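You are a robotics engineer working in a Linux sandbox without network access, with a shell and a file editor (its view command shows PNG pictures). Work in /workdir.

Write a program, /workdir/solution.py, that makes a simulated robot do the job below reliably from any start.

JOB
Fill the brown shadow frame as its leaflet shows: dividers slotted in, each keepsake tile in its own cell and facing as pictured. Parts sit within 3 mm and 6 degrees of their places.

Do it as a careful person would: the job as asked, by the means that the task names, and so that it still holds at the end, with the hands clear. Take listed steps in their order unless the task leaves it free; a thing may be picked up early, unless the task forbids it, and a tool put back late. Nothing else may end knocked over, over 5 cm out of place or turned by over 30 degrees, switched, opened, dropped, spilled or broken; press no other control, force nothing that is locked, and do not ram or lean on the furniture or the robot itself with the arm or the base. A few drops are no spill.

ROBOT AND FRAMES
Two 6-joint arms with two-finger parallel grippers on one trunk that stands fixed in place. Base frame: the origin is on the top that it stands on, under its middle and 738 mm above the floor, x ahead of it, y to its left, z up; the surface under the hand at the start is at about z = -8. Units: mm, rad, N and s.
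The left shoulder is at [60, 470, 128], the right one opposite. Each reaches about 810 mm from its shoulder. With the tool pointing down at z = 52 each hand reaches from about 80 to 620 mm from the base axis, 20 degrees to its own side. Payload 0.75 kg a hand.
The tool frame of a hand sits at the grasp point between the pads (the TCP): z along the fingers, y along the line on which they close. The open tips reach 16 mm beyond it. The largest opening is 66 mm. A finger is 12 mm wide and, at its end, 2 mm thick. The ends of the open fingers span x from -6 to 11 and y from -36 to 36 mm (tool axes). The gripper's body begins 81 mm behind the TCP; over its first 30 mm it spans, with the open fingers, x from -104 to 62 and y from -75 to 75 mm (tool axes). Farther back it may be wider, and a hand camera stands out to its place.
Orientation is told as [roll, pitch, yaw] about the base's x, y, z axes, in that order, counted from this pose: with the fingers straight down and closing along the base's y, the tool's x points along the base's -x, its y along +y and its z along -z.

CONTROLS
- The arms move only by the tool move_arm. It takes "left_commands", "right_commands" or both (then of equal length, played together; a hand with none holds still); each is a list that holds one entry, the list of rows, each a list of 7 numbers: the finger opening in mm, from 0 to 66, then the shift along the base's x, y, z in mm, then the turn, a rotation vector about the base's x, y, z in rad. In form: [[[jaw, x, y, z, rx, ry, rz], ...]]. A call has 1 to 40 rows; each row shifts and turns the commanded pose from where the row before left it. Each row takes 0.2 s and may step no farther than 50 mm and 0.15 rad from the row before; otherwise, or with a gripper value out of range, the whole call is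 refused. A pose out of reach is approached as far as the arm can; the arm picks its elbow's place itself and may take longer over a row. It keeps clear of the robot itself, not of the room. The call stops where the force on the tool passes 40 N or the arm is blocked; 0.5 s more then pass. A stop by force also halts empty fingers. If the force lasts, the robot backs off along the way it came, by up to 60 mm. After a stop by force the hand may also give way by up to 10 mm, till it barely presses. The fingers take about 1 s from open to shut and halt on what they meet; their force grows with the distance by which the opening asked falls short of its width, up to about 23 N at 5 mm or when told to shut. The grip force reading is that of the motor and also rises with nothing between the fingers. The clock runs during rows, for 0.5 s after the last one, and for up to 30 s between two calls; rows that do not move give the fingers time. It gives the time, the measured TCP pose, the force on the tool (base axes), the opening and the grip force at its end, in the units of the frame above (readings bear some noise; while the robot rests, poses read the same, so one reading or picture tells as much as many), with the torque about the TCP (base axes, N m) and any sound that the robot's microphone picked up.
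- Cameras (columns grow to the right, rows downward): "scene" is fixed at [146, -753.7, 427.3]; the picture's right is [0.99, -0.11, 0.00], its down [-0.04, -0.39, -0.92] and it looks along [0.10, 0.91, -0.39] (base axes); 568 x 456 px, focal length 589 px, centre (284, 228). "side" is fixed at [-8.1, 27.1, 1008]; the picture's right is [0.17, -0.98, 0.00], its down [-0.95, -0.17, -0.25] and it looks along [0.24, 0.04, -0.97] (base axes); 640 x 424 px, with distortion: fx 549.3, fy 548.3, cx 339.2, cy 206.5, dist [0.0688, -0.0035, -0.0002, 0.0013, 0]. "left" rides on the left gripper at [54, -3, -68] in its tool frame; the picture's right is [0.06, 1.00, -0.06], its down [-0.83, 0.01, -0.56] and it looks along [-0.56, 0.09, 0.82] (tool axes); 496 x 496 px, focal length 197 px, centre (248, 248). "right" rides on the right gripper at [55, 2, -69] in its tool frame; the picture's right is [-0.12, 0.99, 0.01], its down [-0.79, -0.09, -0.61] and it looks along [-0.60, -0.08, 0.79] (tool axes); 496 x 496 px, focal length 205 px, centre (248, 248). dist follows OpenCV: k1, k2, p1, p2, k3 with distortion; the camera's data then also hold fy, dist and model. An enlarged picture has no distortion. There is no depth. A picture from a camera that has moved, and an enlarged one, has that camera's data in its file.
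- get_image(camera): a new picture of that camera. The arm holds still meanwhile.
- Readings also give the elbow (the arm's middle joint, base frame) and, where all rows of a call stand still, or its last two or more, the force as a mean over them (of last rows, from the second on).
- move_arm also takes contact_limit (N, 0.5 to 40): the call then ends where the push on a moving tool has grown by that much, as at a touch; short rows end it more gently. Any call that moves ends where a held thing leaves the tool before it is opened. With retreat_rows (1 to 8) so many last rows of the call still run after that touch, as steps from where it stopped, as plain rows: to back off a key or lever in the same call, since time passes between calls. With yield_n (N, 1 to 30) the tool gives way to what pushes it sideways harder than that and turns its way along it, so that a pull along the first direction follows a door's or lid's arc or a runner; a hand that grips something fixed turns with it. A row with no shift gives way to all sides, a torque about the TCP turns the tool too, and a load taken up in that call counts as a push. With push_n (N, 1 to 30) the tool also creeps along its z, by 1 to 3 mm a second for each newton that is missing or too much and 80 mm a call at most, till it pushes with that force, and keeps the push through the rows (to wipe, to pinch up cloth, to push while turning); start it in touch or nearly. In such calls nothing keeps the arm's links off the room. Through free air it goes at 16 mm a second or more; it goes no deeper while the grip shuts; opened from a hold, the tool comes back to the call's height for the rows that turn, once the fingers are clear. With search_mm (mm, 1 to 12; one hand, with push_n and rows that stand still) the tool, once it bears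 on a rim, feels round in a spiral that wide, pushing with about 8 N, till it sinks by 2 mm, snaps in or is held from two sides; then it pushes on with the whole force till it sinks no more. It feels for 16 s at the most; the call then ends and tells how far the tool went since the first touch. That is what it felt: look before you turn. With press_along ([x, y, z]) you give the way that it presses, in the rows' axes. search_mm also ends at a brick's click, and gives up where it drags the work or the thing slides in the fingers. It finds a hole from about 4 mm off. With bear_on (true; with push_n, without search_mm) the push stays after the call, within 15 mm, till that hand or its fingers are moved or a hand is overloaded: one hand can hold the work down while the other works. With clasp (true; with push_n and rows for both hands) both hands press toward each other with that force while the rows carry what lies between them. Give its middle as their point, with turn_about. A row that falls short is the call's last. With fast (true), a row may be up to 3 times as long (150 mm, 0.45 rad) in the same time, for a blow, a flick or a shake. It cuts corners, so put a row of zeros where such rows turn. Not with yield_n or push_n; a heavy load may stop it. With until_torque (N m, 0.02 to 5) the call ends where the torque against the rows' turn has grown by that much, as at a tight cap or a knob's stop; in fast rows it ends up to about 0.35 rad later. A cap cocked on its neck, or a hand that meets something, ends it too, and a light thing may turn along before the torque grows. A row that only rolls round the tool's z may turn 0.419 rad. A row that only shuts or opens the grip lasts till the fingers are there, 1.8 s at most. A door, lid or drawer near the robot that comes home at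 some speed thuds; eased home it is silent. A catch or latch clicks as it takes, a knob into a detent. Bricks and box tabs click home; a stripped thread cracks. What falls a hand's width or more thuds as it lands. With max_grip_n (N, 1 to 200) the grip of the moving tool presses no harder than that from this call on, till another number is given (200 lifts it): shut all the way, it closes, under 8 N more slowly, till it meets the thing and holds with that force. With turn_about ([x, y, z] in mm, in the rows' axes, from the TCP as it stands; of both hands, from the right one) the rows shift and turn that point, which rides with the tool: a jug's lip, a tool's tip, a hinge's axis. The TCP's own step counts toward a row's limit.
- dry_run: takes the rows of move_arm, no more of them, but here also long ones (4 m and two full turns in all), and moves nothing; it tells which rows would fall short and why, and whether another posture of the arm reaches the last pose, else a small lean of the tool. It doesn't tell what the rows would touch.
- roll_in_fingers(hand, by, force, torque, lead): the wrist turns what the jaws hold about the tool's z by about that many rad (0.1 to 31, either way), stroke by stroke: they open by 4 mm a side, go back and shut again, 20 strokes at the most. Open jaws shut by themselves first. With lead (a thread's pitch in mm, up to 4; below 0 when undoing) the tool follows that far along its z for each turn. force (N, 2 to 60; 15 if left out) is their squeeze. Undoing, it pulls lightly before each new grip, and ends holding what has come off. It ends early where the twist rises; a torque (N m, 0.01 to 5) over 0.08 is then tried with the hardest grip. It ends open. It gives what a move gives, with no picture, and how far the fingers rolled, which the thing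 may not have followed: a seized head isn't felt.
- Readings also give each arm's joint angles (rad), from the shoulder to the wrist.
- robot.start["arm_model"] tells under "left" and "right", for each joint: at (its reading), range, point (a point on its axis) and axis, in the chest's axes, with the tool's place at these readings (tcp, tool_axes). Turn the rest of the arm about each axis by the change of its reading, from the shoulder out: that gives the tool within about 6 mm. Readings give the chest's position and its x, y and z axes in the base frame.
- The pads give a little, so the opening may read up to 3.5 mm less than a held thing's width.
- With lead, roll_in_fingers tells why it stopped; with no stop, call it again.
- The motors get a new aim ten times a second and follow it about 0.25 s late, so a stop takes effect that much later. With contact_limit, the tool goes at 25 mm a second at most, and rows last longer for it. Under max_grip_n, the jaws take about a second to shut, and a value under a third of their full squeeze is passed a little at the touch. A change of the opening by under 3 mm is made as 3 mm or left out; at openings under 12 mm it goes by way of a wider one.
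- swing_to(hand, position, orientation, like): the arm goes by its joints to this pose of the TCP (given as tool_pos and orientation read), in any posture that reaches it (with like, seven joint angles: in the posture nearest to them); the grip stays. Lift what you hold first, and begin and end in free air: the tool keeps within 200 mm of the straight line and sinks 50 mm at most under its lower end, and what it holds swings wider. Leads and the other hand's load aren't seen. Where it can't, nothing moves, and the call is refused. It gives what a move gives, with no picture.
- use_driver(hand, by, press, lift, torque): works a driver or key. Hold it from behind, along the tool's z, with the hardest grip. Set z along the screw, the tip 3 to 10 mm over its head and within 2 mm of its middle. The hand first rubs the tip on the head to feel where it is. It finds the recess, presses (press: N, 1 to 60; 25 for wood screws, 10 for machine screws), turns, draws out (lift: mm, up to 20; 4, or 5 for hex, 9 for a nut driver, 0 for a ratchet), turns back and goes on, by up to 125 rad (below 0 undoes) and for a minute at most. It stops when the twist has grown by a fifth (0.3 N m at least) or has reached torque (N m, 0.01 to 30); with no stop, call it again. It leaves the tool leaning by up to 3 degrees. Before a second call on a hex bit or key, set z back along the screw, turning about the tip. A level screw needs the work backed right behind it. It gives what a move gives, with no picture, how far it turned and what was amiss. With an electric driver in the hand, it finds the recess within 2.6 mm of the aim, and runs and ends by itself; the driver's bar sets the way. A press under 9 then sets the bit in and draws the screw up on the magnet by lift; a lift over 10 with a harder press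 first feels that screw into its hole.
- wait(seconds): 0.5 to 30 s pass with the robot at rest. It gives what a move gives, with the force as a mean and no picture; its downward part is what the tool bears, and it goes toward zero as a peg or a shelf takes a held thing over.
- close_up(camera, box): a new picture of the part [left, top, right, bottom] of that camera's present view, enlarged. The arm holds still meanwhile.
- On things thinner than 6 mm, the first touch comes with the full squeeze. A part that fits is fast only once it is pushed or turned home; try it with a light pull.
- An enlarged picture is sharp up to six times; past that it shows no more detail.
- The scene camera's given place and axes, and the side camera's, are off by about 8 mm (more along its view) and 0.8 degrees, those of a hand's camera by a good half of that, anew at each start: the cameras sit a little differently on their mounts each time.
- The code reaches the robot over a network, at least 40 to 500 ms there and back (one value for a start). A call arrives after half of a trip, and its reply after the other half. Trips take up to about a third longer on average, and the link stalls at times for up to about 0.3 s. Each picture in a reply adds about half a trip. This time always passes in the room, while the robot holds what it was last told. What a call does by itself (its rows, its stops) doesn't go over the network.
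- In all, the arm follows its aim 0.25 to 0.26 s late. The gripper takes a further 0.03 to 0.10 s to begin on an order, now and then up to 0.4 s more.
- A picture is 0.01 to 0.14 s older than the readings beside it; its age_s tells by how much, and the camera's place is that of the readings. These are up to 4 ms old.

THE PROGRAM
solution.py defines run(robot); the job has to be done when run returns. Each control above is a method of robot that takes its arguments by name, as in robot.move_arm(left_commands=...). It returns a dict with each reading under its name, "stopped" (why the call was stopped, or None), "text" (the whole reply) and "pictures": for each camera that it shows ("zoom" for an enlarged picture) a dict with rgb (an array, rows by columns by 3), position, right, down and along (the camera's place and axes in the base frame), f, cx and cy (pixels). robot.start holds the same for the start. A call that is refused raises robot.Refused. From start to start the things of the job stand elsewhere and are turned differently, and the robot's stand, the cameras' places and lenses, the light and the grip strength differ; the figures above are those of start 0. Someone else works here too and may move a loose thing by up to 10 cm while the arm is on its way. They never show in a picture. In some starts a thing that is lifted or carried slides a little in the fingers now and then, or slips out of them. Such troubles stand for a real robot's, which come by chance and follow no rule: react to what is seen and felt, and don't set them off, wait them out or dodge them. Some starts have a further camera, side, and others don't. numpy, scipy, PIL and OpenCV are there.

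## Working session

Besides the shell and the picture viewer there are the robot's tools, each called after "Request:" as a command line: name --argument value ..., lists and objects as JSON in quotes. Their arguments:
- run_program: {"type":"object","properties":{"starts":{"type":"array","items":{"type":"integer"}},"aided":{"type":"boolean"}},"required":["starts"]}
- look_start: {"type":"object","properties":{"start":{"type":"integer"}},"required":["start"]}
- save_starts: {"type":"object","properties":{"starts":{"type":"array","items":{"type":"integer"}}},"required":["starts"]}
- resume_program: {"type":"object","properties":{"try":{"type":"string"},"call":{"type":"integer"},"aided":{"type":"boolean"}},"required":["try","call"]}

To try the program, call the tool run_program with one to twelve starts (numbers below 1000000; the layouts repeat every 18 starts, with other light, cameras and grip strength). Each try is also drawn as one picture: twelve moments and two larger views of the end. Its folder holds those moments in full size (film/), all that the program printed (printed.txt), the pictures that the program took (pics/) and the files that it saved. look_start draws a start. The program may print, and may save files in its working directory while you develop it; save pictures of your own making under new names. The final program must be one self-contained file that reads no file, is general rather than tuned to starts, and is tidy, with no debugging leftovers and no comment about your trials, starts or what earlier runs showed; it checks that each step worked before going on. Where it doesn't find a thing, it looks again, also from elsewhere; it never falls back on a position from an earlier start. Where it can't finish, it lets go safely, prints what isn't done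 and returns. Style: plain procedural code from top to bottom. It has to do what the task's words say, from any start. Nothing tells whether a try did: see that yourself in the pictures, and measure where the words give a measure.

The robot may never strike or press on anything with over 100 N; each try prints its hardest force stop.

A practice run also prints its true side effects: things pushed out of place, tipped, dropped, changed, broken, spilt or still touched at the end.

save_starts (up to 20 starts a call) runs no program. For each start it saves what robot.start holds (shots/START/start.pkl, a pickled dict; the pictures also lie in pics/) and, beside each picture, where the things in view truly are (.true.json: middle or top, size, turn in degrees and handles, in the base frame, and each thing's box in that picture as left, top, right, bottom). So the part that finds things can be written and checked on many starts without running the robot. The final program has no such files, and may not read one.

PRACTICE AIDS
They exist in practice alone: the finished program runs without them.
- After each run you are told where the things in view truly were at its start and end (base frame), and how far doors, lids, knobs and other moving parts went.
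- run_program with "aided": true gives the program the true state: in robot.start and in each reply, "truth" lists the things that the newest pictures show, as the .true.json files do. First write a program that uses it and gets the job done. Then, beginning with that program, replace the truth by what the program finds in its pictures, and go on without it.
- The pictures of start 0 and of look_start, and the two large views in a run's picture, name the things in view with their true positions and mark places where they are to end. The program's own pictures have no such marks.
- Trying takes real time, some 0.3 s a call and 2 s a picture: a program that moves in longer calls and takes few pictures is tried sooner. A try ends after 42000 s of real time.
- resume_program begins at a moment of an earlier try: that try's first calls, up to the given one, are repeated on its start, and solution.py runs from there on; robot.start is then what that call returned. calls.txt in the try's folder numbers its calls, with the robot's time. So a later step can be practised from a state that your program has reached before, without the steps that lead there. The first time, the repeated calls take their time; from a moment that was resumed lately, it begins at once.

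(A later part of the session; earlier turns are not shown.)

```bash
cd /workdir && wc -l src/* dev/head.py && grep "^def " solution.py | sed 's/(.*//' | sort | uniq -d; cat build.py; cat dev/head.py
```

```text
   79 src/10_geometry.py
  193 src/20_arm.py
  137 src/30_shapes.py
  243 src/40_vision.py
   83 src/45_scanning.py
   72 src/50_calib.py
   71 src/60_moves.py
  232 src/65_finding.py
   83 src/70_grips.py
  135 src/75_handling.py
  145 src/80_inserting.py
   96 src/90_main.py
   35 dev/head.py
 1604 total
import glob,sys,re
mode=sys.argv[1];out=[]
for f in sorted(glob.glob('/workdir/src/*.py')):
    s=open(f).read()
    if mode=='final': s=''.join(l for l in s.splitlines(True) if not l.rstrip().endswith('# DEV'))
    out.append(s.strip('\n')+'\n')
    if '10_' in f and mode!='final': out.append(open('/workdir/dev/head.py').read())
if mode not in('final','dev'): out.append(open(mode).read())
s='\n\n'.join(out);compile(s,'solution.py','exec');open('/workdir/solution.py','w').write(s)
import pickle, time
STAT=[]
np.set_printoptions(suppress=True,linewidth=200,precision=2)
def log(*a): print(*a,file=open('log.txt','a'))
def draw(v,things,k=1.5,text=None):
    im=np.clip(v['image'],0,255).astype(np.uint8);im[v['clear']==0,0]+=25
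    im=cv2.resize(im,None,fx=k,fy=k,interpolation=cv2.INTER_CUBIC)
    for i,th in enumerate(things):
        P,n,d=visible_edges(v,th,[o for o in things if o is not th])
        for u in (pixels(v,P)+.5)*k-.5: cv2.circle(im,(int(u[0]*16),int(u[1]*16)),16,[(0,255,0),(255,0,255),(0,255,255)][min(i,2)],-1,cv2.LINE_AA,4)
    if text: cv2.putText(im,text,(4,im.shape[0]-8),0,.6,(255,255,0),2)
    return im
NV=[0]
def keep_view(view,picture):
    import os
    os.makedirs('views',exist_ok=True);NV[0]+=1;view['n']=NV[0]
    pickle.dump(dict(view,image=cv2.imencode('.jpg',picture['rgb'],[cv2.IMWRITE_JPEG_QUALITY,97,cv2.IMWRITE_JPEG_SAMPLING_FACTOR,cv2.IMWRITE_JPEG_SAMPLING_FACTOR_444])[1],clear=cv2.imencode('.png',view['clear'])[1]),open(f'views/{NV[0]:03d}.pkl','wb'))
def load_view(run,n):
    v=pickle.load(open(f'{run}/views/{n:03d}.pkl','rb'))
    v['image']=cv2.GaussianBlur(cv2.imdecode(v['image'],1).astype(np.float32),(0,0),.8);v['clear']=cv2.imdecode(v['clear'],0);return v
STEPS=[]
def d6(a,b=np.eye(4)):
    d=inv(b)@a;return np.r_[d[:3,3],np.degrees(rotvec(d[:3,:3]))]
def save(name,v,things,k=1.5): cv2.imwrite(name+'.jpg',draw(v,things,k,name)[:,:,::-1])
def summary():
    L=open('log.txt').read().split('\n');o=[]
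    for l in L:
        if l.startswith('== pick'): o.append(' '+l.split()[2][:2]+l.split()[3][0].upper())
        elif l.startswith('  peck'): o.append('.')
        elif l.startswith('  sink') and l.split()[1]!='0': o.append('~')
        elif l.startswith('set down'): o.append('v')
        elif l.startswith('relocate'): o.append('r')
        elif l.startswith('seated?'): o.append('?')
        elif l[:3] in('STO','DRY','HEA'): o.append('['+l[:40]+']')
    print(''.join(o)[:600],'pics',NV[0],'cpu',round(time.process_time()))
```

```bash
cd /workdir && cat src/10_geometry.py src/20_arm.py src/30_shapes.py
```

```text
"""Fill the shadow frame as its leaflet shows.

The hand cameras find the frame, and each arm is calibrated on it. The leaflet is read, then the long dividers, the
short dividers and the tiles go in. Every part is measured by fitting a model of its edges to pictures: before it is
gripped, in the fingers, over its seat and after it is let go. Units: mm, rad, N.
"""
import itertools

import cv2
import numpy as np
from scipy.optimize import least_squares, linear_sum_assignment
from scipy.spatial.transform import Rotation

# ---------------------------------------------------------------- geometry

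DOWN = np.diag([-1.0, 1.0, -1.0])
inv = np.linalg.inv
norm = np.linalg.norm


def rot(vector):
    return cv2.Rodrigues(np.asarray(vector, float))[0]


def rotvec(matrix):
    return Rotation.from_matrix(matrix).as_rotvec()


def pose(turn, place):
    result = np.eye(4)
    result[:3, :3] = turn
    result[:3, 3] = place
    return result


def shift(x, y, z):
    return pose(np.eye(3), (x, y, z))


def spin(x, y, z):
    return pose(rot((x, y, z)), (0, 0, 0))


def apply(transform, points):
    return np.asarray(points, float) @ transform[:3, :3].T + transform[:3, 3]


def difference(goal, now):
    """The shift and the turn that lead from one pose to another."""
    return np.r_[goal[:3, 3] - now[:3, 3], rotvec(goal[:3, :3] @ now[:3, :3].T)]


def nudged(transform, step, pivot):
    turn = rot(step[3:6])
    return pose(turn, pivot - turn @ pivot + step[:3]) @ transform


def yaw_of(transform):
    return np.arctan2(transform[1, 0], transform[0, 0])


def lean_of(transform):
    return np.arccos(np.clip(transform[2, 2], -1, 1))


def wrapped(angle):
    return (angle + np.pi) % (2 * np.pi) - np.pi


def unit(vector):
    return vector / (norm(vector, axis=-1, keepdims=True) + 1e-12)


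def grid(*axes):
    return np.array(list(itertools.product(*axes)), float)


def pointing_down(x, y, z, yaw):
    return pose(rot((0, 0, yaw)) @ DOWN, (x, y, z))
# ---------------------------------------------------------------- arms

JOINTS = [0, 1, 3, 4, 5, 6]
OPEN, WALL_Y = 66.0, 582.0
SLACK = np.array([0.004, 0.011, 0.008, 0.003, 0.003, 0.006])
# The hand as balls in the tool's frame: x, y, z and radius.
HAND = np.array([(3, 0, 4, 12), (0, 0, -22, 20), (0, 45, -45, 22), (0, -45, -45, 22), (0, 0, -65, 28), (0, 55, -90, 25),
                 (0, -55, -90, 25), (54, 0, -78, 22), (-75, 0, -108, 35), (0, 0, -130, 45), (0, 0, -200, 45)])


def camera_pose(picture):
    axes = np.c_[picture["right"], picture["down"], picture["along"]]
    return pose(Rotation.from_matrix(axes).as_matrix(), picture["position"])


def make_arm(robot, name):
    """All that is known of one arm. "q" are its joints as read, "aim" as commanded; read plus "offset" is true."""
    start = robot.start
    model = start["arm_model"][name]
    chest = pose(Rotation.from_matrix(np.transpose(start["chest axes"])).as_matrix(), start["chest position"])
    home = chest @ pose(Rotation.from_matrix(np.transpose(model["tool_axes"])).as_matrix(), model["tcp"])
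    lens = start["pictures"].get(name) or robot.get_image(camera=name)["pictures"][name]
    arm = dict(robot=robot, name=name, side=1 if name == "left" else -1, home=home, lens=lens,
               zero=np.array(model["at"])[JOINTS], range=np.array(model["range"])[JOINTS],
               points=apply(chest, model["point"])[JOINTS], axes=unit(np.array(model["axis"])[JOINTS] @ chest[:3, :3].T),
               told_mount=inv(home) @ camera_pose(lens), offset=np.zeros(6), sag=np.zeros(6), jaw=OPEN)
    arm["mount"] = arm["told_mount"]
    take_reading(arm, start)
    arm["aim"], arm["command"] = arm["q"], forward(arm, arm["q"])[0]
    return arm


def forward(arm, q):
    """The tool's pose at these joint angles, its Jacobian, and the places of the joints."""
    chain = np.eye(4)
    points, axes = np.zeros((2, 6, 3))
    for j, (point, axis) in enumerate(zip(arm["points"], arm["axes"])):
        points[j], axes[j] = apply(chain, point), chain[:3, :3] @ axis
        turn = rot(axis * (q[j] - arm["zero"][j]))
        chain = chain @ pose(turn, point - turn @ point)
    tool = chain @ arm["home"]
    return tool, np.c_[np.cross(axes, tool[:3, 3] - points), axes].T, points


def inverse(arm, goal, q):
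    for _ in range(25):
        tool, jacobian, _ = forward(arm, q)
        step = np.linalg.lstsq(jacobian, difference(goal, tool), rcond=None)[0]
        q = q + step * min(1, 0.4 / (np.abs(step).max() + 1e-12))
        if np.abs(step).max() < 1e-6:
            break
    return q


def elbow_room(arm, q):
    """How far the elbow stays from the outer side of the left arm's base plate, where the wall may begin."""
    return WALL_Y - arm["points"][0, 1] - (25 - 300 * np.sin(q[1])) * np.sin(q[0]) - 25 * abs(np.cos(q[0]))


def joints_for(arm, goal):
    """The read joint angles that truly bring the tool to a pose, or None where that is not comfortably in reach."""
    out = apply(goal, (0, 0, -200)) - arm["points"][1]
    q = np.array([np.arctan2(out[1], out[0]) * arm["axes"][0, 2], 0.1, 1.6, 0.0, 1.44, 0.0])
    q[5] = wrapped(yaw_of(goal) - yaw_of(forward(arm, q)[0])) * np.sign(forward(arm, q)[1][5, 5])
    q = wrapped(inverse(arm, goal, q))
    reached = np.abs(difference(goal, forward(arm, q)[0])).max() < 1e-3 and q[2] > 0.5 and q[4] > 0.2
    q = q - arm["offset"]
    inside = np.all(q > arm["range"][:, 0] + 0.1) and np.all(q < arm["range"][:, 1] - 0.1)
    return q if reached and inside and elbow_room(arm, q) > 0 else None


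def tool_pose(arm):
    return forward(arm, arm["q"] + arm["offset"])[0]


def balls(arm, q):
    """The hand and the links as balls in the base frame."""
    tool, _, joints = forward(arm, q + arm["offset"])
    links = np.linspace(joints[[1, 2]], joints[[2, 4]], 7).reshape(-1, 3)
    return np.vstack([np.c_[apply(tool, HAND[:, :3]), HAND[:, 3]], np.c_[links, np.full(len(links), 45)]])


def take_reading(arm, reply):
    name = arm["name"]
    turn = Rotation.from_euler("xyz", reply[name + "_orientation"]).as_matrix() @ DOWN
    arm["q"] = inverse(arm, pose(turn, reply[name + "_tool_pos"]), np.array(reply[name + "_joint angles"])[JOINTS])
    arm["opening"] = reply[name + "_opening"]
    arm["force"] = np.array(reply[name + "_force"])


def rows_through(arm, aims):
    """The rows that lead through these joint angles, and the pose they end at. The robot rounds rows, so this does too."""
    rows, command = [], arm["command"]
    for q in aims:
        step = difference(forward(arm, q)[0], command)
        step = np.r_[step[:3].round(1), step[3:].round(4)]
        rows.append([float(arm["jaw"])] + step.tolist())
        command = nudged(command, step, command[:3, 3])
    return {arm["name"] + "_commands": [rows]}, command


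def send(arm, aims, **options):
    """Command a list of joint angles. Tells whether all of them were played."""
    for first in range(0, len(aims), 40):
        part = aims[first:first + 40]
        rows, command = rows_through(arm, part)
        if np.abs(part[-1] - arm["aim"]).max() > 0.15 and "would fall short" in arm["robot"].dry_run(**rows)["text"]:
            log("DRY", arm["robot"].dry_run(**rows)["text"][:300])  # DEV
            return False
        reply = arm["robot"].move_arm(**rows, **options)
        take_reading(arm, reply)
        arm["aim"], arm["command"] = part[-1], command
        if "heard" in reply["text"]: log("HEARD", reply["text"].split("heard")[1][:60])  # DEV
        if reply["stopped"] or "out of reach" in reply["text"]:
            log("STOP", reply["stopped"], [l for l in reply["text"].split("\n") if "out of reach" in l])  # DEV
            arm["aim"] = arm["q"] + arm["sag"]
            arm["command"] = forward(arm, arm["aim"])[0]
            return False
    return True


def line_of_joints(arm, q_from, q_to, pace):
    """Joint angles, one set a row, that carry the tool along a straight line and ease in and out."""
    a, b = (forward(arm, q + arm["offset"])[0] for q in (q_from, q_to))
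    marks = [forward(arm, q)[0] for q in np.linspace(q_from, q_to, 9)]
    turn = 8 * max(norm(difference(v, u)[3:]) for u, v in zip(marks, marks[1:]))
    speeds = np.r_[0.4, np.ones(int(max(norm(b[:3, 3] - a[:3, 3]) / pace, turn / 0.12))), 0.6, 0.3, 0.1]
    line = []
    for part in np.cumsum(speeds) / speeds.sum():
        q = q_from + (q_to - q_from) * part + arm["offset"]
        goal = pose(forward(arm, q)[0][:3, :3], a[:3, 3] + (b[:3, 3] - a[:3, 3]) * part)
        line.append(inverse(arm, goal, q) - arm["offset"])
    return line


def aims_along(arm, q_to, pace):
    """Aims for a straight way: each joint is led by its sag, and by its friction's slack in the way that it turns."""
    line = np.array([arm["q"]] + line_of_joints(arm, arm["q"], q_to, pace))
    ways = np.clip((line[1:] - line[np.maximum(np.arange(len(line) - 1) - 3, 0)]) / 0.004, -1, 1)
    return list(line[1:] + arm["sag"] + ways * SLACK), ways[-1]


def glide(arm, goal, pace=30):
    """Move straight to a pose through free air."""
    q_to = joints_for(arm, goal)
    if q_to is None:
        return False
    aims, ways = aims_along(arm, q_to, pace)
    done = send(arm, aims + aims[-1:])
    arm["sag"] += done * 0.7 * np.abs(ways) * np.clip(q_to - arm["q"], -0.03, 0.03)
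    return done


def descent(arm, goal, drop):
    """The joint angles at a pose and a drop above it, and the way that each joint last turns on coming down."""
    q_to, q_up = (inverse(arm, shift(0, 0, z) @ goal, arm["q"] + arm["offset"]) - arm["offset"] for z in (0, drop))
    return q_to, q_up, np.where(q_to - q_up > -2e-4 * drop, 1, -1)


def lower(arm, goal, shake=0.0):
    """Go on down to a pose just below; shake (rad) rocks the arm meanwhile, to work a part loose that sticks."""
    q_to, _, ways = descent(arm, goal, 8)
    count = int(norm(difference(goal, tool_pose(arm))[:3]) / 2.5) + 2
    aims = list(np.linspace(arm["aim"], q_to + arm["sag"] + ways * SLACK, count + 1)[1:])
    for k in range(16 * (shake > 0)):
        rocking = np.sin(k * np.array([0.9, 0, 0, 1.3, 1.7, 0.7])) * (SLACK + shake * np.array([0.5, 0, 0, 0.5, 1.5, 2]))
        aims.append(q_to + arm["sag"] + ways * SLACK * (0, 1, 1, 0, 0, 0) + rocking)
    return send(arm, aims + [aims[count - 1]])


def settle(arm, goal, points, within, tries):
    """Bring points that ride with the tool to where they are with the tool at its goal, sideways and in height.

    The hand comes down in the same way each time, so that friction leaves the same miss, which is learnt.
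    """
    q_to, q_up, ways = descent(arm, goal, 8)
    for n in range(tries):
        rise, _ = aims_along(arm, q_up, 30)
        back = q_up + arm["sag"] - ways * (SLACK + 0.003)
        down = q_up + np.outer((0, 0.3, 0.6, 0.8, 0.93, 1, 1), q_to - q_up) + arm["sag"] + ways * SLACK
        if not send(arm, rise[:-2] + [back, back] + list(down)):
            return False
        miss = np.abs(apply(tool_pose(arm), points) - apply(goal, points))
        STEPS.append((arm["name"], n, q_to - arm["q"], d6(tool_pose(arm), goal), miss.max(0)))  # DEV
        if norm(miss[:, :2], axis=1).max() < within[0] and miss[:, 2].max() < within[1]:
            return True
        arm["sag"] += max(0.35, 0.85 / (n + 1) ** 0.6) * np.clip(q_to - arm["q"], -0.03, 0.03)
    return False


def set_jaw(arm, opening, **options):
    arm["jaw"] = float(np.clip(opening, 0, OPEN))
    return send(arm, [arm["aim"]] * 4, **options)
# ---------------------------------------------------------------- shapes
# A shape is a list of prisms. Sizes are those of a kit whose frame is 184 mm long; the kit's scale is measured.

TABLE, WALNUT, LINING, BIRCH, OAK = (135, 152, 162), (135, 92, 62), (205, 188, 150), (225, 212, 185), (170, 130, 80)
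FINGER, PAPER = (22, 28, 32), (230, 230, 220)


def rectangle(x0, x1, y0, y1):
    return np.array([[x0, y0], [x1, y0], [x1, y1], [x0, y1]], float)


def arc(x, y, radius, first=0.0, last=2 * np.pi, count=20):
    angles = np.linspace(first, last, count, endpoint=False)
    return np.c_[x + radius * np.cos(angles), y + radius * np.sin(angles)]


def prism(loops, low, high, cap, side=None, frame=np.eye(4), pitch=1.5):
    """Outlines drawn out along z. "edges" holds points on its edges, each with the edge's direction."""
    start, end, before = (np.vstack([np.roll(loop, k, 0) for loop in loops]) for k in (0, -1, 1))
    sharp = (unit(end - start) * unit(start - before)).sum(1) < 0.7
    lines = [(np.r_[a, z], np.r_[b, z]) for a, b in zip(start, end) for z in (low, high) if z == high or high - low > 1]
    lines += [(np.r_[a, low], np.r_[a, high]) for a in start[sharp] if high - low > 1]
    edges = []
    for a, b in lines:
        count = max(2, int(norm(b - a) / pitch + 0.37))
        edges += [np.r_[a + (b - a) * (k + 0.5) / count, unit(b - a)] for k in range(count)]
    return {"from": start, "to": end, "z": (low, high), "cap": cap, "side": side or cap, "frame": frame,
            "edges": np.c_[apply(frame, np.array(edges)[:, :3]), np.array(edges)[:, 3:] @ frame[:3, :3].T]}


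FILM = 1e-5
ON_EDGE = spin(np.pi / 2, 0, 0)
HALF_TURN = spin(0, 0, np.pi)
RIM, FLOOR, GROOVE_X, GROOVE_Y = 26.6, 5.1, 28.5, 22.5
HALF_LENGTH, DIVIDER_HEIGHT, STAND_HEIGHT = {"long": 86.4, "short": 68.4}, 21.9, 8.0
BASE_HEIGHT = 12.0
BASE_COLOURS = {"spool": (55, 135, 120), "heart": (70, 120, 50), "truck": (185, 145, 30), "star": (42, 68, 118),
                "photo": (200, 130, 125)}
TILE_HEIGHTS = {"spool": 41.0, "heart": 34.0, "truck": 35.5, "star": 34.0, "photo": 34.0}


def frame_shape():
    x, y, steps = 84.2, 66.2, ((-2.2, 0), (-2.2, 2.8), (2.2, 2.8), (2.2, 0))
    half = [(-x, -y)] + [(g + a, -y - b) for g in (-GROOVE_X, GROOVE_X) for a, b in steps]
    half += [(x, -y)] + [(x + b, g + a) for g in (-GROOVE_Y, GROOVE_Y) for a, b in steps]
    inside = np.vstack([half, np.negative(half)])
    return [prism([rectangle(-91.85, 91.85, -73.87, 73.87), inside], 0, RIM, WALNUT, pitch=2.0),
            prism([inside], FLOOR, FLOOR + FILM, LINING, pitch=2.0)]


def divider_shape(kind):
    """A long divider is notched from above, a short one from below."""
    end, notch, top = HALF_LENGTH[kind], GROOVE_X if kind == "long" else GROOVE_Y, DIVIDER_HEIGHT
    steps = ((2.1, top), (2.1, top / 2), (-2.1, top / 2), (-2.1, top))
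    outline = np.array([(-end, top), (-end, 0), (end, 0), (end, top)] + [(g + a, z) for g in (notch, -notch) for a, z in steps])
    return [prism([outline if kind == "long" else outline * (1, -1) + (0, top)], -1.5, 1.5, BIRCH, frame=ON_EDGE)]


def stand_shape():
    blocks = [rectangle(x - 8, x + 8, y + k - 3.3, y + k + 3.3) for x, y, k in grid((-55, 55), (-60, -20, 20, 60), (-5.5, 5.5))]
    return [prism([rectangle(-70, 70, -80, 80)], 0, STAND_HEIGHT, OAK), prism(blocks, STAND_HEIGHT, 16, OAK, pitch=5.0)]


def tile_shape(kind):
    low, top = BASE_HEIGHT, TILE_HEIGHTS[kind]
    shape = [prism([rectangle(-26.2, 26.2, -20.2, 20.2)], 0, low, BASE_COLOURS[kind])]
    if kind == "spool":
        shape += [prism([arc(0, 0, 11)], z, z + 3.2, (200, 160, 120)) for z in (low, top - 3.2)]
        shape += [prism([arc(0, 0, 9.9)], low + 3.2, top - 3.2, (140, 45, 50))]
    elif kind == "heart":
        lobe = arc(7.5, 5.8, 7.85, -0.8, 3.0, 11)
        shape += [prism([np.vstack([(0, -12.4), lobe, (0, 7.3), lobe[::-1] * (-1, 1)])], low, top, (185, 60, 60))]
    elif kind == "star":
        points = arc(0, 0, 1, 0.5 * np.pi, 2.5 * np.pi, 10) * np.array([16.4, 9.75] * 5)[:, None]
        shape += [prism([points - (0, 1.45)], low, top, (205, 165, 60))]
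    elif kind == "photo":
        shape += [prism([rectangle(-16.85, 16.85, -12.85, 12.85)], low, top, (215, 215, 210), (190, 145, 105)),
                  prism([rectangle(-15.7, 15.7, -11.7, 11.7)], top, top + FILM, (80, 80, 80))]
    else:
        shape += [prism([rectangle(-21.8, 21.8, -8.65, 8.65)], 17, 26.6, (50, 65, 100)),
                  prism([rectangle(-9.7, 6.8, -8.65, 8.65)], 26.6, top, (50, 65, 100)),
                  prism([rectangle(8.9, 20.4, -7.2, 7.2)], 26.6, 26.6 + FILM, (40, 40, 42)),
                  prism([arc(x, low + 5.9, 5.9, count=10) for x in (-13.6, 13.6)], -9.6, 9.6, (30, 30, 30), frame=ON_EDGE)]
    return shape


SHEET, SHEET_HALF = spin(np.pi / 3, 0, 0) @ shift(0, 146, 0), np.array([202.0, 146.0])
PLAN, PLAN_SCALE = SHEET @ shift(146, -85, 0), 0.475


def plan_shape():
    """The leaflet's picture of the filled frame from above, in the frame's own size."""
    return [prism([rectangle(-91.85, 91.85, -73.87, 73.87)], -FILM, 0, (85, 50, 38)),
            prism([rectangle(-83.5, 83.5, -65.5, 65.5)], 0, FILM, (135, 130, 110))]


def leaflet_shape(top):
    """The leaning sheet, up to a height on it, with its last row of drawings as patches; the last one is the plan."""
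    (x, y), drawing = SHEET_HALF, np.array([(-42, -15), (22, -36), (44, 12), (-22, 36)])
    return [prism([rectangle(-x, x, -y, top)], -FILM, 0, PAPER, frame=SHEET, pitch=6.0),
            prism([drawing - (292, 0), drawing - (195, 0)], 0, FILM, (165, 150, 130), frame=PLAN, pitch=9.0),
            prism([drawing - (97, 0), rectangle(-43.5, 43.5, -35, 35)], 0, FILM, (115, 100, 80), frame=PLAN, pitch=3.0)]


PAD_X, TIP_Z = 3.7, 16.0


def finger_points(opening, side, back):
    """A finger's inner front, outer front and inner rear corner, so far back from its tip, in the tool's frame."""
    inner, front = opening / 2 - 0.1 + 0.1 * back, PAD_X + 5 + 0.195 * back
    return np.array([(front, side * inner, TIP_Z - back), (front, side * (inner + 1.7 + 0.34 * back), TIP_Z - back),
                     (PAD_X - 5 - 0.365 * back, side * inner, TIP_Z - back)])


def fingers_shape(opening):
    shape = []
    for side, other in itertools.product((-1, 1), (1, 2)):
        tip, root = finger_points(opening, side, 0), finger_points(opening, side, 30)
        u, v = unit(tip[other] - tip[0]), unit(root[0] - tip[0])
        face = pose(np.c_[u, v, np.cross(u, v)], tip[0])
        outline = apply(inv(face), [tip[0], tip[other], root[other], root[0]])[:, :2]
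        shape.append(prism([outline], 0, FILM, FINGER, frame=face, pitch=1.0))
    return shape


SHAPES = {"frame": frame_shape(), "stand": stand_shape(), "plan": plan_shape(), "leaflet": leaflet_shape(SHEET_HALF[1]),
          "leaflet foot": leaflet_shape(-35), **{kind: divider_shape(kind) for kind in HALF_LENGTH},
          **{kind: tile_shape(kind) for kind in BASE_COLOURS}}


def make_thing(kind, where, scale):
    return dict(kind=kind, shape=SHAPES[kind], pose=where, scale=scale)


def backdrop(where, colour):
    """A wide plain surface."""
    return dict(shape=[prism([rectangle(-400, 400, -400, 400)], -0.2, -0.1, colour, pitch=400)], pose=where, scale=1.0)
```

```bash
cd /workdir && cat src/40_vision.py src/45_scanning.py src/50_calib.py
```

```text
# ---------------------------------------------------------------- pictures and model fitting
# A view is a picture with its camera's pose; a thing is a shape with a pose and a scale.


def make_view(picture, camera):
    rgb = np.asarray(picture["rgb"], np.float32)
    return dict(f=picture["f"], centre=np.array([picture["cx"], picture["cy"]]) - 0.5, pose=camera,
                image=cv2.GaussianBlur(rgb, (0, 0), 0.8), clear=np.ones(rgb.shape[:2], np.uint8))


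def pixels(view, points):
    local = apply(inv(view["pose"]), points)
    return view["centre"] + view["f"] * local[..., :2] / np.maximum(local[..., 2:], 1.0)


def rays(view, uv):
    local = np.concatenate([(uv - view["centre"]) / view["f"], np.ones_like(uv[..., :1])], -1)
    return unit(local @ view["pose"][:3, :3].T)


def sample(image, uv, border=cv2.BORDER_REPLICATE):
    return cv2.remap(image, np.clip(uv, -9, 9999).astype(np.float32), None, cv2.INTER_LINEAR, borderMode=border)


def is_clear(view, uv):
    """Which of these pixels lie in the picture and are not hidden by the fingers."""
    padded = np.pad(view["clear"][3:-3, 3:-3], 3)
    u, v = (np.clip(uv[..., k], 0, padded.shape[1 - k] - 1).round().astype(int) for k in (0, 1))
    return padded[v, u] > 0


def tones(rgb):
    """Brightness and two opponent colours on a log scale: differences don't change with exposure or colour cast."""
    r, g, b = np.moveaxis(np.log(np.asarray(rgb, np.float32) + 25), -1, 0)
    return np.stack([(r + g + b) / 6, (r - b) * 0.707, (2 * g - r - b) * 0.408], -1)


def plane_picture(view, plane, xs, ys):
    """What the view shows on a grid in a plane (rows follow ys), and where that is visible."""
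    x, y = np.meshgrid(xs, ys)
    uv = pixels(view, apply(plane, np.stack([x, y, 0 * x], -1)))
    return sample(view["image"], uv), is_clear(view, uv)


def placement(thing):
    return thing["pose"] @ np.diag([thing["scale"]] * 3 + [1])


def corners(thing):
    points = [apply(p["frame"], np.c_[p["from"], np.full(len(p["from"]), z)]) for p in thing["shape"] for z in p["z"]]
    return apply(placement(thing), np.vstack(points))


def middle_of(thing):
    return apply(placement(thing), (0, 0, DIVIDER_HEIGHT / 2))


def is_flat(thing):
    return bool(lean_of(thing["pose"]) > 0.9)


def cast(things, eye, directions):
    """Distance and expected colour along rays from the eye; where no thing is met, the table's colour."""
    depth = np.full(len(directions), np.inf)
    colour = np.tile(np.array(TABLE, float), (len(directions), 1))
    for thing, part in ((thing, part) for thing in things for part in thing["shape"]):
        local = inv(placement(thing) @ part["frame"])
        origin, ways = apply(local, eye), directions @ local[:3, :3].T + 1e-12
        low = (np.r_[part["from"].min(0), part["z"][0]] - origin) / ways
        high = (np.r_[part["from"].max(0), part["z"][1]] - origin) / ways
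        near = np.flatnonzero(np.minimum(low, high).max(1) <= np.maximum(low, high).min(1))
        if not len(near):
            continue
        way, side, start = ways[near], part["to"] - part["from"], part["from"] - origin[:2]
        cross = way[:, :1] * side[:, 1] - way[:, 1:2] * side[:, 0] + 1e-15
        far = (start[:, 0] * side[:, 1] - start[:, 1] * side[:, 0]) / cross
        along = (start[:, 0] * way[:, 1:2] - start[:, 1] * way[:, :1]) / cross
        crossed, z = (along >= 0) & (along < 1), origin[2] + far * way[:, 2:]
        to_side = np.where(crossed & (far > 0) & (z >= part["z"][0]) & (z <= part["z"][1]), far, np.inf)
        to_cap = np.minimum(low[near, 2], high[near, 2])
        on_cap = ((crossed & (far > to_cap[:, None])).sum(1) % 2 == 1) & (to_cap > 0)
        met = side[to_side.argmin(1)]
        normal = np.where(on_cap[:, None], (0, 0, 1), unit(np.c_[met[:, 1], -met[:, 0], np.zeros(len(met))]))
        upward = -np.sign((normal * way).sum(1)) * (normal @ unit(local[:3, 2]))
        shade = np.where(on_cap[:, None], part["cap"], part["side"]) * (0.55 + 0.45 * np.clip(upward, 0, 1))[:, None]
        distance = np.where(on_cap, to_cap, to_side.min(1))
        first = distance < depth[near]
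        depth[near[first]], colour[near[first]] = distance[first], shade[first]
    return depth, colour


def visible_edges(view, thing, others):
    """Points on the thing's edges that the view shows, their normals in the picture and the tone step expected there."""
    edges = np.vstack([part["edges"] for part in thing["shape"]])
    points, ways = apply(placement(thing), edges[:, :3]), edges[:, 3:] @ thing["pose"][:3, :3].T
    eye, uv = view["pose"][:3, 3], pixels(view, points)
    along, distance = pixels(view, points + 0.1 * ways) - uv, norm(points - eye, axis=1)
    kept = np.flatnonzero(is_clear(view, uv) & (norm(along, axis=1) * distance > 0.025 * view["f"]))
    normals = unit(along[kept])[:, ::-1] * (-1, 1)
    beside = np.vstack([uv[kept] + normals * k for k in (-1.2, -0.02, 0.02, 1.2)])
    depth, colour = cast([thing] + list(others), eye, rays(view, beside))
    depth, tone = depth.reshape(4, len(kept)), tones(colour).reshape(4, len(kept), 3)
    steps = np.diff(tone, axis=0)
    sizes = norm(steps, axis=2)
    good = (depth[1:3].max(0) > distance[kept] - 0.3) & (sizes[1] > 0.05) & (sizes[0] + sizes[2] < 0.05)
    view["kept"] = kept[good]  # DEV
    return points[kept[good]], normals[good], steps[1][good]


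def edge_candidates(view, uv, normals, expected, reach):
    """Edges in the picture along each normal: their offsets, and how well each agrees with the expected step."""
    offsets = np.arange(-reach - 2, reach + 3)
    line, across = uv[:, None] + normals[:, None] * offsets[:, None], normals[:, None, ::-1] * (-1, 1)
    rgb = sum(sample(view["image"], line + across * k) for k in (-1.5, 0, 1.5)) / 3
    tone = tones(rgb)
    step = (tone[:, 2:] - tone[:, :-2])[:, 1:-1]
    size = norm(step, axis=2)
    agreement = np.clip((unit(step) * unit(expected)[:, None]).sum(2), 0, 1) ** 2 * size ** 2 / (size ** 2 + 0.05 ** 2)
    slope = norm(rgb[:, 2:] - rgb[:, :-2], axis=2)
    a, b, c = slope[:, :-2], slope[:, 1:-1], slope[:, 2:]
    peak = (b > a) & (b >= c)
    return offsets[2:-2] + peak * 0.5 * (a - c) / np.minimum(a - 2 * b + c, -1e-6), agreement * peak


def edge_terms(view, thing, others, spread):
    """Edge points, how their pixels move per mm, and the candidates found for them."""
    points, normals, expected = visible_edges(view, thing, others)
    if len(points) < 4:
        return None
    uv = pixels(view, points)
    rates = np.stack([((pixels(view, points + 0.01 * e) - uv) * normals).sum(1) / 0.01 for e in np.eye(3)], 1)
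    return (points, rates) + edge_candidates(view, uv, normals, expected, int(3 * spread) + 2)


def fit(views, thing, others, doubt, spread=8.0, axes=None):
    """Move a thing till its edges lie on those in the views.

    doubt says how far it may be off: three shifts and three turns, about the given axes or else its own.
    The result's "score" is the share of its visible edges that were found.
    """
    thing = dict(thing, score=0.0, count=0)
    axes = np.eye(4) if axes is None else inv(thing["pose"]) @ axes
    prior, total = np.diag(1 / np.square(doubt)), np.zeros(6)
    for spread in np.geomspace(spread, 0.8, int(2.5 * np.log(spread)) + 2):
        terms = [term for term in (edge_terms(view, thing, others, spread) for view in views) if term]
        if not terms:
            return dict(thing, score=0.0, count=0)
        points, rates, offsets, agreement = (np.vstack(column) for column in zip(*terms))
        turn, pivot = (thing["pose"] @ axes)[:3, :3], (thing["pose"] @ axes)[:3, 3]
        jacobian, step = np.c_[rates @ turn, np.cross(points - pivot, rates) @ turn], np.zeros(6)
        for _ in range(8):
            pull = agreement * np.exp(-0.5 * ((offsets - (jacobian @ step)[:, None]) / spread) ** 2)
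            found = pull.sum(1)
            aim, weight = (pull * offsets).sum(1) / (found + 1e-9), found / (found + 0.15) / (2 * spread) ** 2
            information = jacobian.T @ (jacobian * weight[:, None]) + prior
            step = np.linalg.solve(information, jacobian.T @ (weight * aim) - prior @ total)
        total += step
        thing.update(pose=nudged(thing["pose"], np.r_[turn @ step[:3], turn @ step[3:]], pivot),
                     score=float(np.mean(found > 0.12)), count=len(found), spread=np.sqrt(np.diag(inv(information))))
    return thing


def match(views, thing, others, motions, width):
    """How well the thing's edges meet steps about width mm wide in the views, after each of several motions."""
    total, count = np.zeros(len(motions)), 0
    for view in views:
        points, normals, expected = visible_edges(view, thing, others)
        points, normals, expected = (a[::len(a) // 250 + 1] for a in (points, normals, expected))
        if len(points) < 4:
            continue
        size = max(1.2, width * view["f"] / norm(points.mean(0) - view["pose"][:3, 3]))
        tone = tones(cv2.GaussianBlur(view["image"], (0, 0), size / 2))
        uv = pixels(view, points @ np.swapaxes(motions[:, :3, :3], 1, 2) + motions[:, None, :3, 3])
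        step = sample(tone, uv + size * normals) - sample(tone, uv - size * normals)
        likeness = (step * unit(expected)).sum(2) / (norm(step, axis=2) + 0.3 * norm(expected, axis=1))
        total += (likeness * np.abs(likeness) * is_clear(view, uv)).sum(1)
        count += len(points)
    return total / max(count, 1)


def search(views, thing, others, reach, turn, width, axes):
    """The thing, shifted and turned in the x-y plane of the axes to where it matches the views best."""
    radius = norm(corners(thing) - axes[:3, 3], axis=1).max()
    xs, ys = (np.linspace(-far, far, 2 * int(far / width) + 1) for far in np.broadcast_to(reach, 2))
    turns = np.linspace(-turn, turn, 2 * int(np.ceil(0.6 * turn * radius / width)) + 1)
    slides = axes @ np.array([shift(x, y, 0) for x, y in grid(xs, ys)])
    motions = np.vstack([slides @ spin(0, 0, angle) @ inv(axes) for angle in turns])
    return dict(thing, pose=motions[match(views, thing, others, motions, width).argmax()] @ thing["pose"])


def locate(views, thing, others, doubt, reach, turn, axes=None):
    """Fit a thing from where it is expected and from the best place nearby; the better fit counts."""
    axes = shift(*thing["pose"][:3, 3]) if axes is None else axes
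    width = max(0.7, np.min(reach) / 9)
    spread = np.clip(1.5 * width * views[0]["f"] / norm(thing["pose"][:3, 3] - views[0]["pose"][:3, 3]), 3, 14)
    fits = [fit(views, search(views, thing, others, reach, turn, width, axes), others, doubt, spread, axes)]
    if fits[0]["score"] < 0.93:
        fits.append(fit(views, thing, others, doubt, max(spread, 6), axes))
        fits.append(fit(views, search(views, fits[0], others, 6, 0.02, 1.0, axes), others, doubt, 5, axes))
    return max(fits, key=lambda found: found["score"])


def hide_hands(view, arm):
    """Mark what the hand's own fingers and the other arm cover as not clear."""
    blocks = []
    for hand, side in itertools.product((arm, arm["other"]), (-1, 1)):
        blocks.append(apply(tool_pose(hand), np.vstack([finger_points(hand["opening"], side, back) for back in (0, 75)])))
    for side in (-1, 1):
        blocks.append(apply(tool_pose(arm), grid((-25, 19), side * (arm["opening"] / 2 + np.array([8, 150])), (-60, -29))))
    ring = np.c_[arc(0, 0, 1.1), np.zeros(20)] @ view["pose"][:3, :3].T
    blocks += [ball[:3] + ball[3] * ring for ball in balls(arm["other"], arm["other"]["q"])]
    for block in blocks:
        if apply(inv(view["pose"]), block)[:, 2].min() > 10:
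            hull = cv2.convexHull(pixels(view, block).astype(np.int32))
            cv2.fillConvexPoly(view["clear"], hull, 0)
            cv2.polylines(view["clear"], [hull], True, 0, int(view["f"] / 60) + 6)


def look(arm, points=None, margin=12):
    """A picture from the arm's camera, enlarged round the given points."""
    lens = arm["lens"]
    size = np.array(lens["rgb"].shape[1::-1])
    middle, half = size / 2, size / 2
    if points is not None:
        whole = dict(f=lens["f"], centre=np.array([lens["cx"], lens["cy"]]), pose=tool_pose(arm) @ arm["mount"])
        uv = np.clip(pixels(whole, points), 0, size)
        half = size * np.clip(((np.ptp(uv, axis=0) / 2 + margin) / size).max(), 1 / 12, 0.5)
        middle = np.clip((uv.min(0) + uv.max(0)) / 2, half, size - half)
    box = np.r_[middle - half, middle + half].round().astype(int).tolist()
    picture = arm["robot"].close_up(camera=arm["name"], box=box)["pictures"]["zoom"]
    arm["q"] = inverse(arm, camera_pose(picture) @ inv(arm["told_mount"]), arm["q"])
    view = dict(make_view(picture, tool_pose(arm) @ arm["mount"]), q=arm["q"], arm=arm["name"])
    hide_hands(view, arm)
    keep_view(view, picture)  # DEV
    return view


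def facing(arm, eye, target, yaw):
    """The tool pose that puts the camera at eye and has the target in the clear part of its picture."""
    turn = rot((0, 0, yaw)) @ DOWN
    now, wanted = turn @ unit(np.array([-0.13, 0, 1])), unit(np.subtract(target, eye))
    turn = rot(unit(np.cross(now, wanted)) * np.arccos(np.clip(now @ wanted, -1, 1))) @ turn
    return pose(turn, eye - turn @ arm["mount"][:3, 3])
# ---------------------------------------------------------------- scanning pictures for things


def likeness_map(picture, clear, pattern):
    """How much each part of a picture looks like a pattern, from -1 to 1; faint and hidden parts count for less."""
    tone, pattern = tones(picture), tones(pattern)
    tone[~clear] = np.median(tone[clear], axis=0) if clear.any() else 0
    tone, pattern = tone - tone.mean((0, 1)), pattern - pattern.mean((0, 1))
    strength = cv2.matchTemplate(tone, pattern, cv2.TM_CCORR) / np.sum(pattern ** 2)
    return cv2.matchTemplate(tone, pattern, cv2.TM_CCOEFF_NORMED) * np.clip(2 * np.abs(strength), 0, 1)


def scan(view, thing, others, reach, turns, pitch):
    """Copies of a thing, shifted and turned over the table to wherever the view looks like it."""
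    eye, middle, found = view["pose"][:3, 3], corners(thing).mean(0), []
    blur = 0.4 * pitch * view["f"] / norm(middle - eye)
    view = dict(view, image=cv2.GaussianBlur(view["image"], (0, 0), blur))
    for turn in turns:
        turned = dict(thing, pose=nudged(thing["pose"], np.r_[0, 0, 0, 0, 0, turn], middle))
        plane = shift(*middle) @ spin(0, 0, yaw_of(turned["pose"]))
        ways = corners(turned) - eye
        outline = apply(inv(plane), eye + ways * (middle[2] - eye[2]) / ways[:, 2:])
        half, extra = (np.abs(outline[:, :2]).max(0) / pitch).astype(int) + 3, int(reach / pitch)
        xs, ys = (np.arange(-n, n + 1) * pitch for n in half)
        points = apply(plane, grid(ys, xs, (0,))[:, (1, 0, 2)])
        pattern = cast([turned] + others, eye, unit(points - eye))[1].reshape(len(ys), len(xs), 3)
        picture, clear = plane_picture(view, plane, *(np.arange(-n, n + 1) * pitch for n in half + extra))
        likeness = likeness_map(picture, clear, cv2.GaussianBlur(pattern, (0, 0), 0.7))
        for row, column in np.argwhere((likeness > 0.28) & (likeness == cv2.dilate(likeness, np.ones((7, 21))))):
            step = plane[:3, :3] @ (column - extra, row - extra, 0) * pitch
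            found.append(dict(turned, pose=shift(*step) @ turned["pose"], likeness=float(likeness[row, column])))
    return found


def stripes(views, place, flat, scale):
    """Dividers that rest at the height of a place, wherever the views show a pale stripe with their length and notches."""
    xs, ys, found = np.arange(-220, 221, 2), np.arange(-140, 141), []
    top, inner = (3 * scale, int(9.5 * scale)) if flat else (DIVIDER_HEIGHT * scale, 0)
    posture = shift(0, DIVIDER_HEIGHT * scale / 2, top / 2) @ ON_EDGE if flat else np.eye(4)
    along = np.abs(np.arange(-100, 101, 2)) / scale
    patterns = {"long": (along < HALF_LENGTH["long"]) - 6.0 * (np.abs(along - GROOVE_X) < 2),
                "short": (along < HALF_LENGTH["short"]) - 6.0 * flat * (np.abs(along - GROOVE_Y) < 2)}
    for turn in np.arange(0, np.pi, 0.016):
        plane, paleness = shift(*place) @ spin(0, 0, turn), -0.4
        for view in views:
            picture, clear = plane_picture(view, plane @ shift(0, 0, top), xs, ys)
            light = np.moveaxis(np.log(picture + 25), -1, 0).copy()
            steps = [(np.roll(light, side * inner, 1) - np.roll(light, side * (inner + 3 + flat), 1)).max(0) for side in (-1, 1)]
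            paleness += np.clip(np.minimum(*steps) / 0.12, 0, 1) * clear / len(views)
        for kind, pattern in patterns.items():
            likeness = cv2.filter2D(paleness, -1, pattern[None], borderType=cv2.BORDER_CONSTANT)
            for row, column in np.argwhere((likeness > 21) & (likeness == cv2.dilate(likeness, np.ones((9, 61))))):
                where = plane @ shift(xs[column], ys[row], 0) @ posture
                found.append(dict(make_thing(kind, where, scale), likeness=likeness[row, column]))
    return found


def same_place(thing, other):
    offset = (middle_of(thing) - middle_of(other)) @ rot((0, 0, yaw_of(other["pose"])))
    return np.all(np.abs(offset[:2]) < ((100, 8) if thing["kind"] in HALF_LENGTH else 30))


def distinct(things, count):
    """The likeliest of each group of things that lie in much the same place, best first."""
    kept = []
    for thing in sorted(things, key=lambda thing: -thing["likeness"]):
        if not any(same_place(thing, other) for other in kept):
            kept.append(thing)
        if len(kept) == count:
            break
    return kept


def spot(views, thing, places, turns, pitch):
    """Scan round each of these places in the two views that show it best."""
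    found, spread = [], norm(np.ptp(corners(thing), axis=0)) / 4 + 40
    for x, y in places:
        placed = dict(thing, pose=pose(thing["pose"][:3, :3], (x, y, thing["pose"][2, 3])))
        area = placed["pose"][:3, 3] + spread * grid(*[np.linspace(-1, 1, 5)] * 2, (0,))
        shares = [is_clear(view, pixels(view, area)).mean() - norm(area[12] - view["pose"][:3, 3]) / 2000 for view in views]
        for k in np.argsort(shares)[-2:]:
            found += scan(views[k], placed, [], 100, turns, pitch) if shares[k] > -0.1 else []
    return distinct(found, 4)
# ---------------------------------------------------------------- calibration


def solve_calibration(arms, sightings, fingers, frame):
    """Joint offsets, camera mounts, and the frame's pose and scale that explain the sightings. Gives their misses too."""
    def unpack(x):
        mounts = [pose(rot(x[k + 9:k + 12]), x[k + 6:k + 9]) for k in (0, 12)]
        return ({name: (x[12 * k:12 * k + 6], arms[name]["told_mount"] @ mounts[k]) for k, name in enumerate(arms)},
                pose(rot((0, 0, x[27])), x[24:27]), x[28])

    def misses(x):
        guess, where, scale = unpack(x)
        rows = []
        for name, q, seen in sightings:
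            camera = forward(arms[name], q + guess[name][0])[0] @ guess[name][1]
            rows.append(difference(camera @ pose(seen[:3, :3], seen[:3, 3] * scale), where) / np.repeat((0.6, 0.003), 3))
        for name, seen in fingers.items():
            rows.append(difference(guess[name][1] @ seen, shift(0, 0, TIP_Z)) / (0.15, 0.1, 0.15, 0.01, 0.03, 0.01))
        return np.r_[np.ravel(rows), (x - usual) / doubt]

    doubt = np.r_[np.tile(np.r_[0.025, 0.015, 0.015, 0.06, 0.04, 0.02, 6, 6, 6, 0.01, 0.01, 0.01], 2), 99, 99, 8, 1, 0.07]
    usual = np.r_[np.zeros(24), frame["pose"][:2, 3], -5, yaw_of(frame["pose"]), 1]
    x = least_squares(misses, usual, x_scale=doubt, max_nfev=6).x
    result = least_squares(misses, x, x_scale=doubt, loss="soft_l1", f_scale=2.5, max_nfev=12)
    guess, where, scale = unpack(result.x)
    for name, arm in arms.items():
        arm["offset"], arm["mount"] = guess[name]
    return make_thing("frame", where, scale), norm(result.fun[:6 * len(sightings)].reshape(-1, 6), axis=1)


def sight_fingers(arm):
    """Where the middle of the fingertips lies in the camera's frame, or None."""
    tool = tool_pose(arm)
    view = look(arm, apply(tool, [finger_points(arm["opening"], side, 0)[0] for side in (-1, 1)]), 35)
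    view = dict(view, pose=arm["mount"], clear=np.ones_like(view["clear"]))
    model = dict(shape=fingers_shape(arm["opening"]), pose=np.eye(4), scale=1.0)
    motions = np.array([shift(*step) for step in grid(*[np.arange(-8.0, 9.0)] * 3)])
    model["pose"] = motions[match([view], model, [], motions, 0.9).argmax()]
    model = fit([view], model, [], (3, 3, 3, 0.01, 0.003, 0.01), 5)
    log("fingers", view["n"], model["score"], model["pose"][:3, 3], rotvec(model["pose"][:3, :3]) * 57)  # DEV
    return inv(arm["mount"]) @ model["pose"] @ shift(0, 0, TIP_Z) if model["score"] > 0.45 else None


CALIBRATION_EYES = [(200, 150, 380, -0.3), (170, 40, 330, 0.6), (190, 215, 270, 0.5), (270, 250, 250, -0.8),
                    (200, 165, 320, -2.0), (250, 80, 300, -2.1), (220, 60, 220, -1.2), (150, 130, 230, -0.3)]


def calibrate(world, frame):
    """Look at the frame from several places with each hand. Gives the frame as measured, or None if that failed."""
    arms, sightings, fingers = world["arms"], [], {}
    for name, arm in arms.items():
        park(world, arm["other"])
        for x, y, z, yaw in CALIBRATION_EYES:
            eye = np.array([min(x, frame["pose"][0, 3] + 30), y * arm["side"], z])
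            if not glide(arm, facing(arm, eye, frame["pose"][:3, 3], yaw * arm["side"])):
                continue
            known = sum(seen[0] == name for seen in sightings) >= 3
            view = look(arm, corners(frame), 12 if known else 40)
            found = locate([view], frame, [], np.repeat((20, 0.08), 3), *((10, 0.03) if known else (45, 0.15)))
            log("cal", name, view["n"], round(found["score"], 2), found["count"], difference(found["pose"], frame["pose"]))  # DEV
            if found["score"] > 0.8:
                seen = inv(view["pose"]) @ found["pose"]
                sightings.append((name, view["q"], pose(seen[:3, :3], seen[:3, 3] / frame["scale"])))
                frame = solve_calibration(arms, sightings, fingers, frame)[0]
        glide(arm, pointing_down(150, 200 * arm["side"], 170, 0))
        seen = sight_fingers(arm)
        if seen is not None:
            fingers[name] = seen
    frame, misses = solve_calibration(arms, sightings, fingers, frame)
    log("calibrated", misses, frame["pose"][:3, 3], np.degrees(yaw_of(frame["pose"])), frame["scale"] * 184, [np.degrees(a["offset"]) for a in arms.values()])  # DEV
    good = [seen[0] for seen, miss in zip(sightings, misses) if miss < 6]
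    return frame if all(good.count(name) >= 5 for name in arms) else None
```

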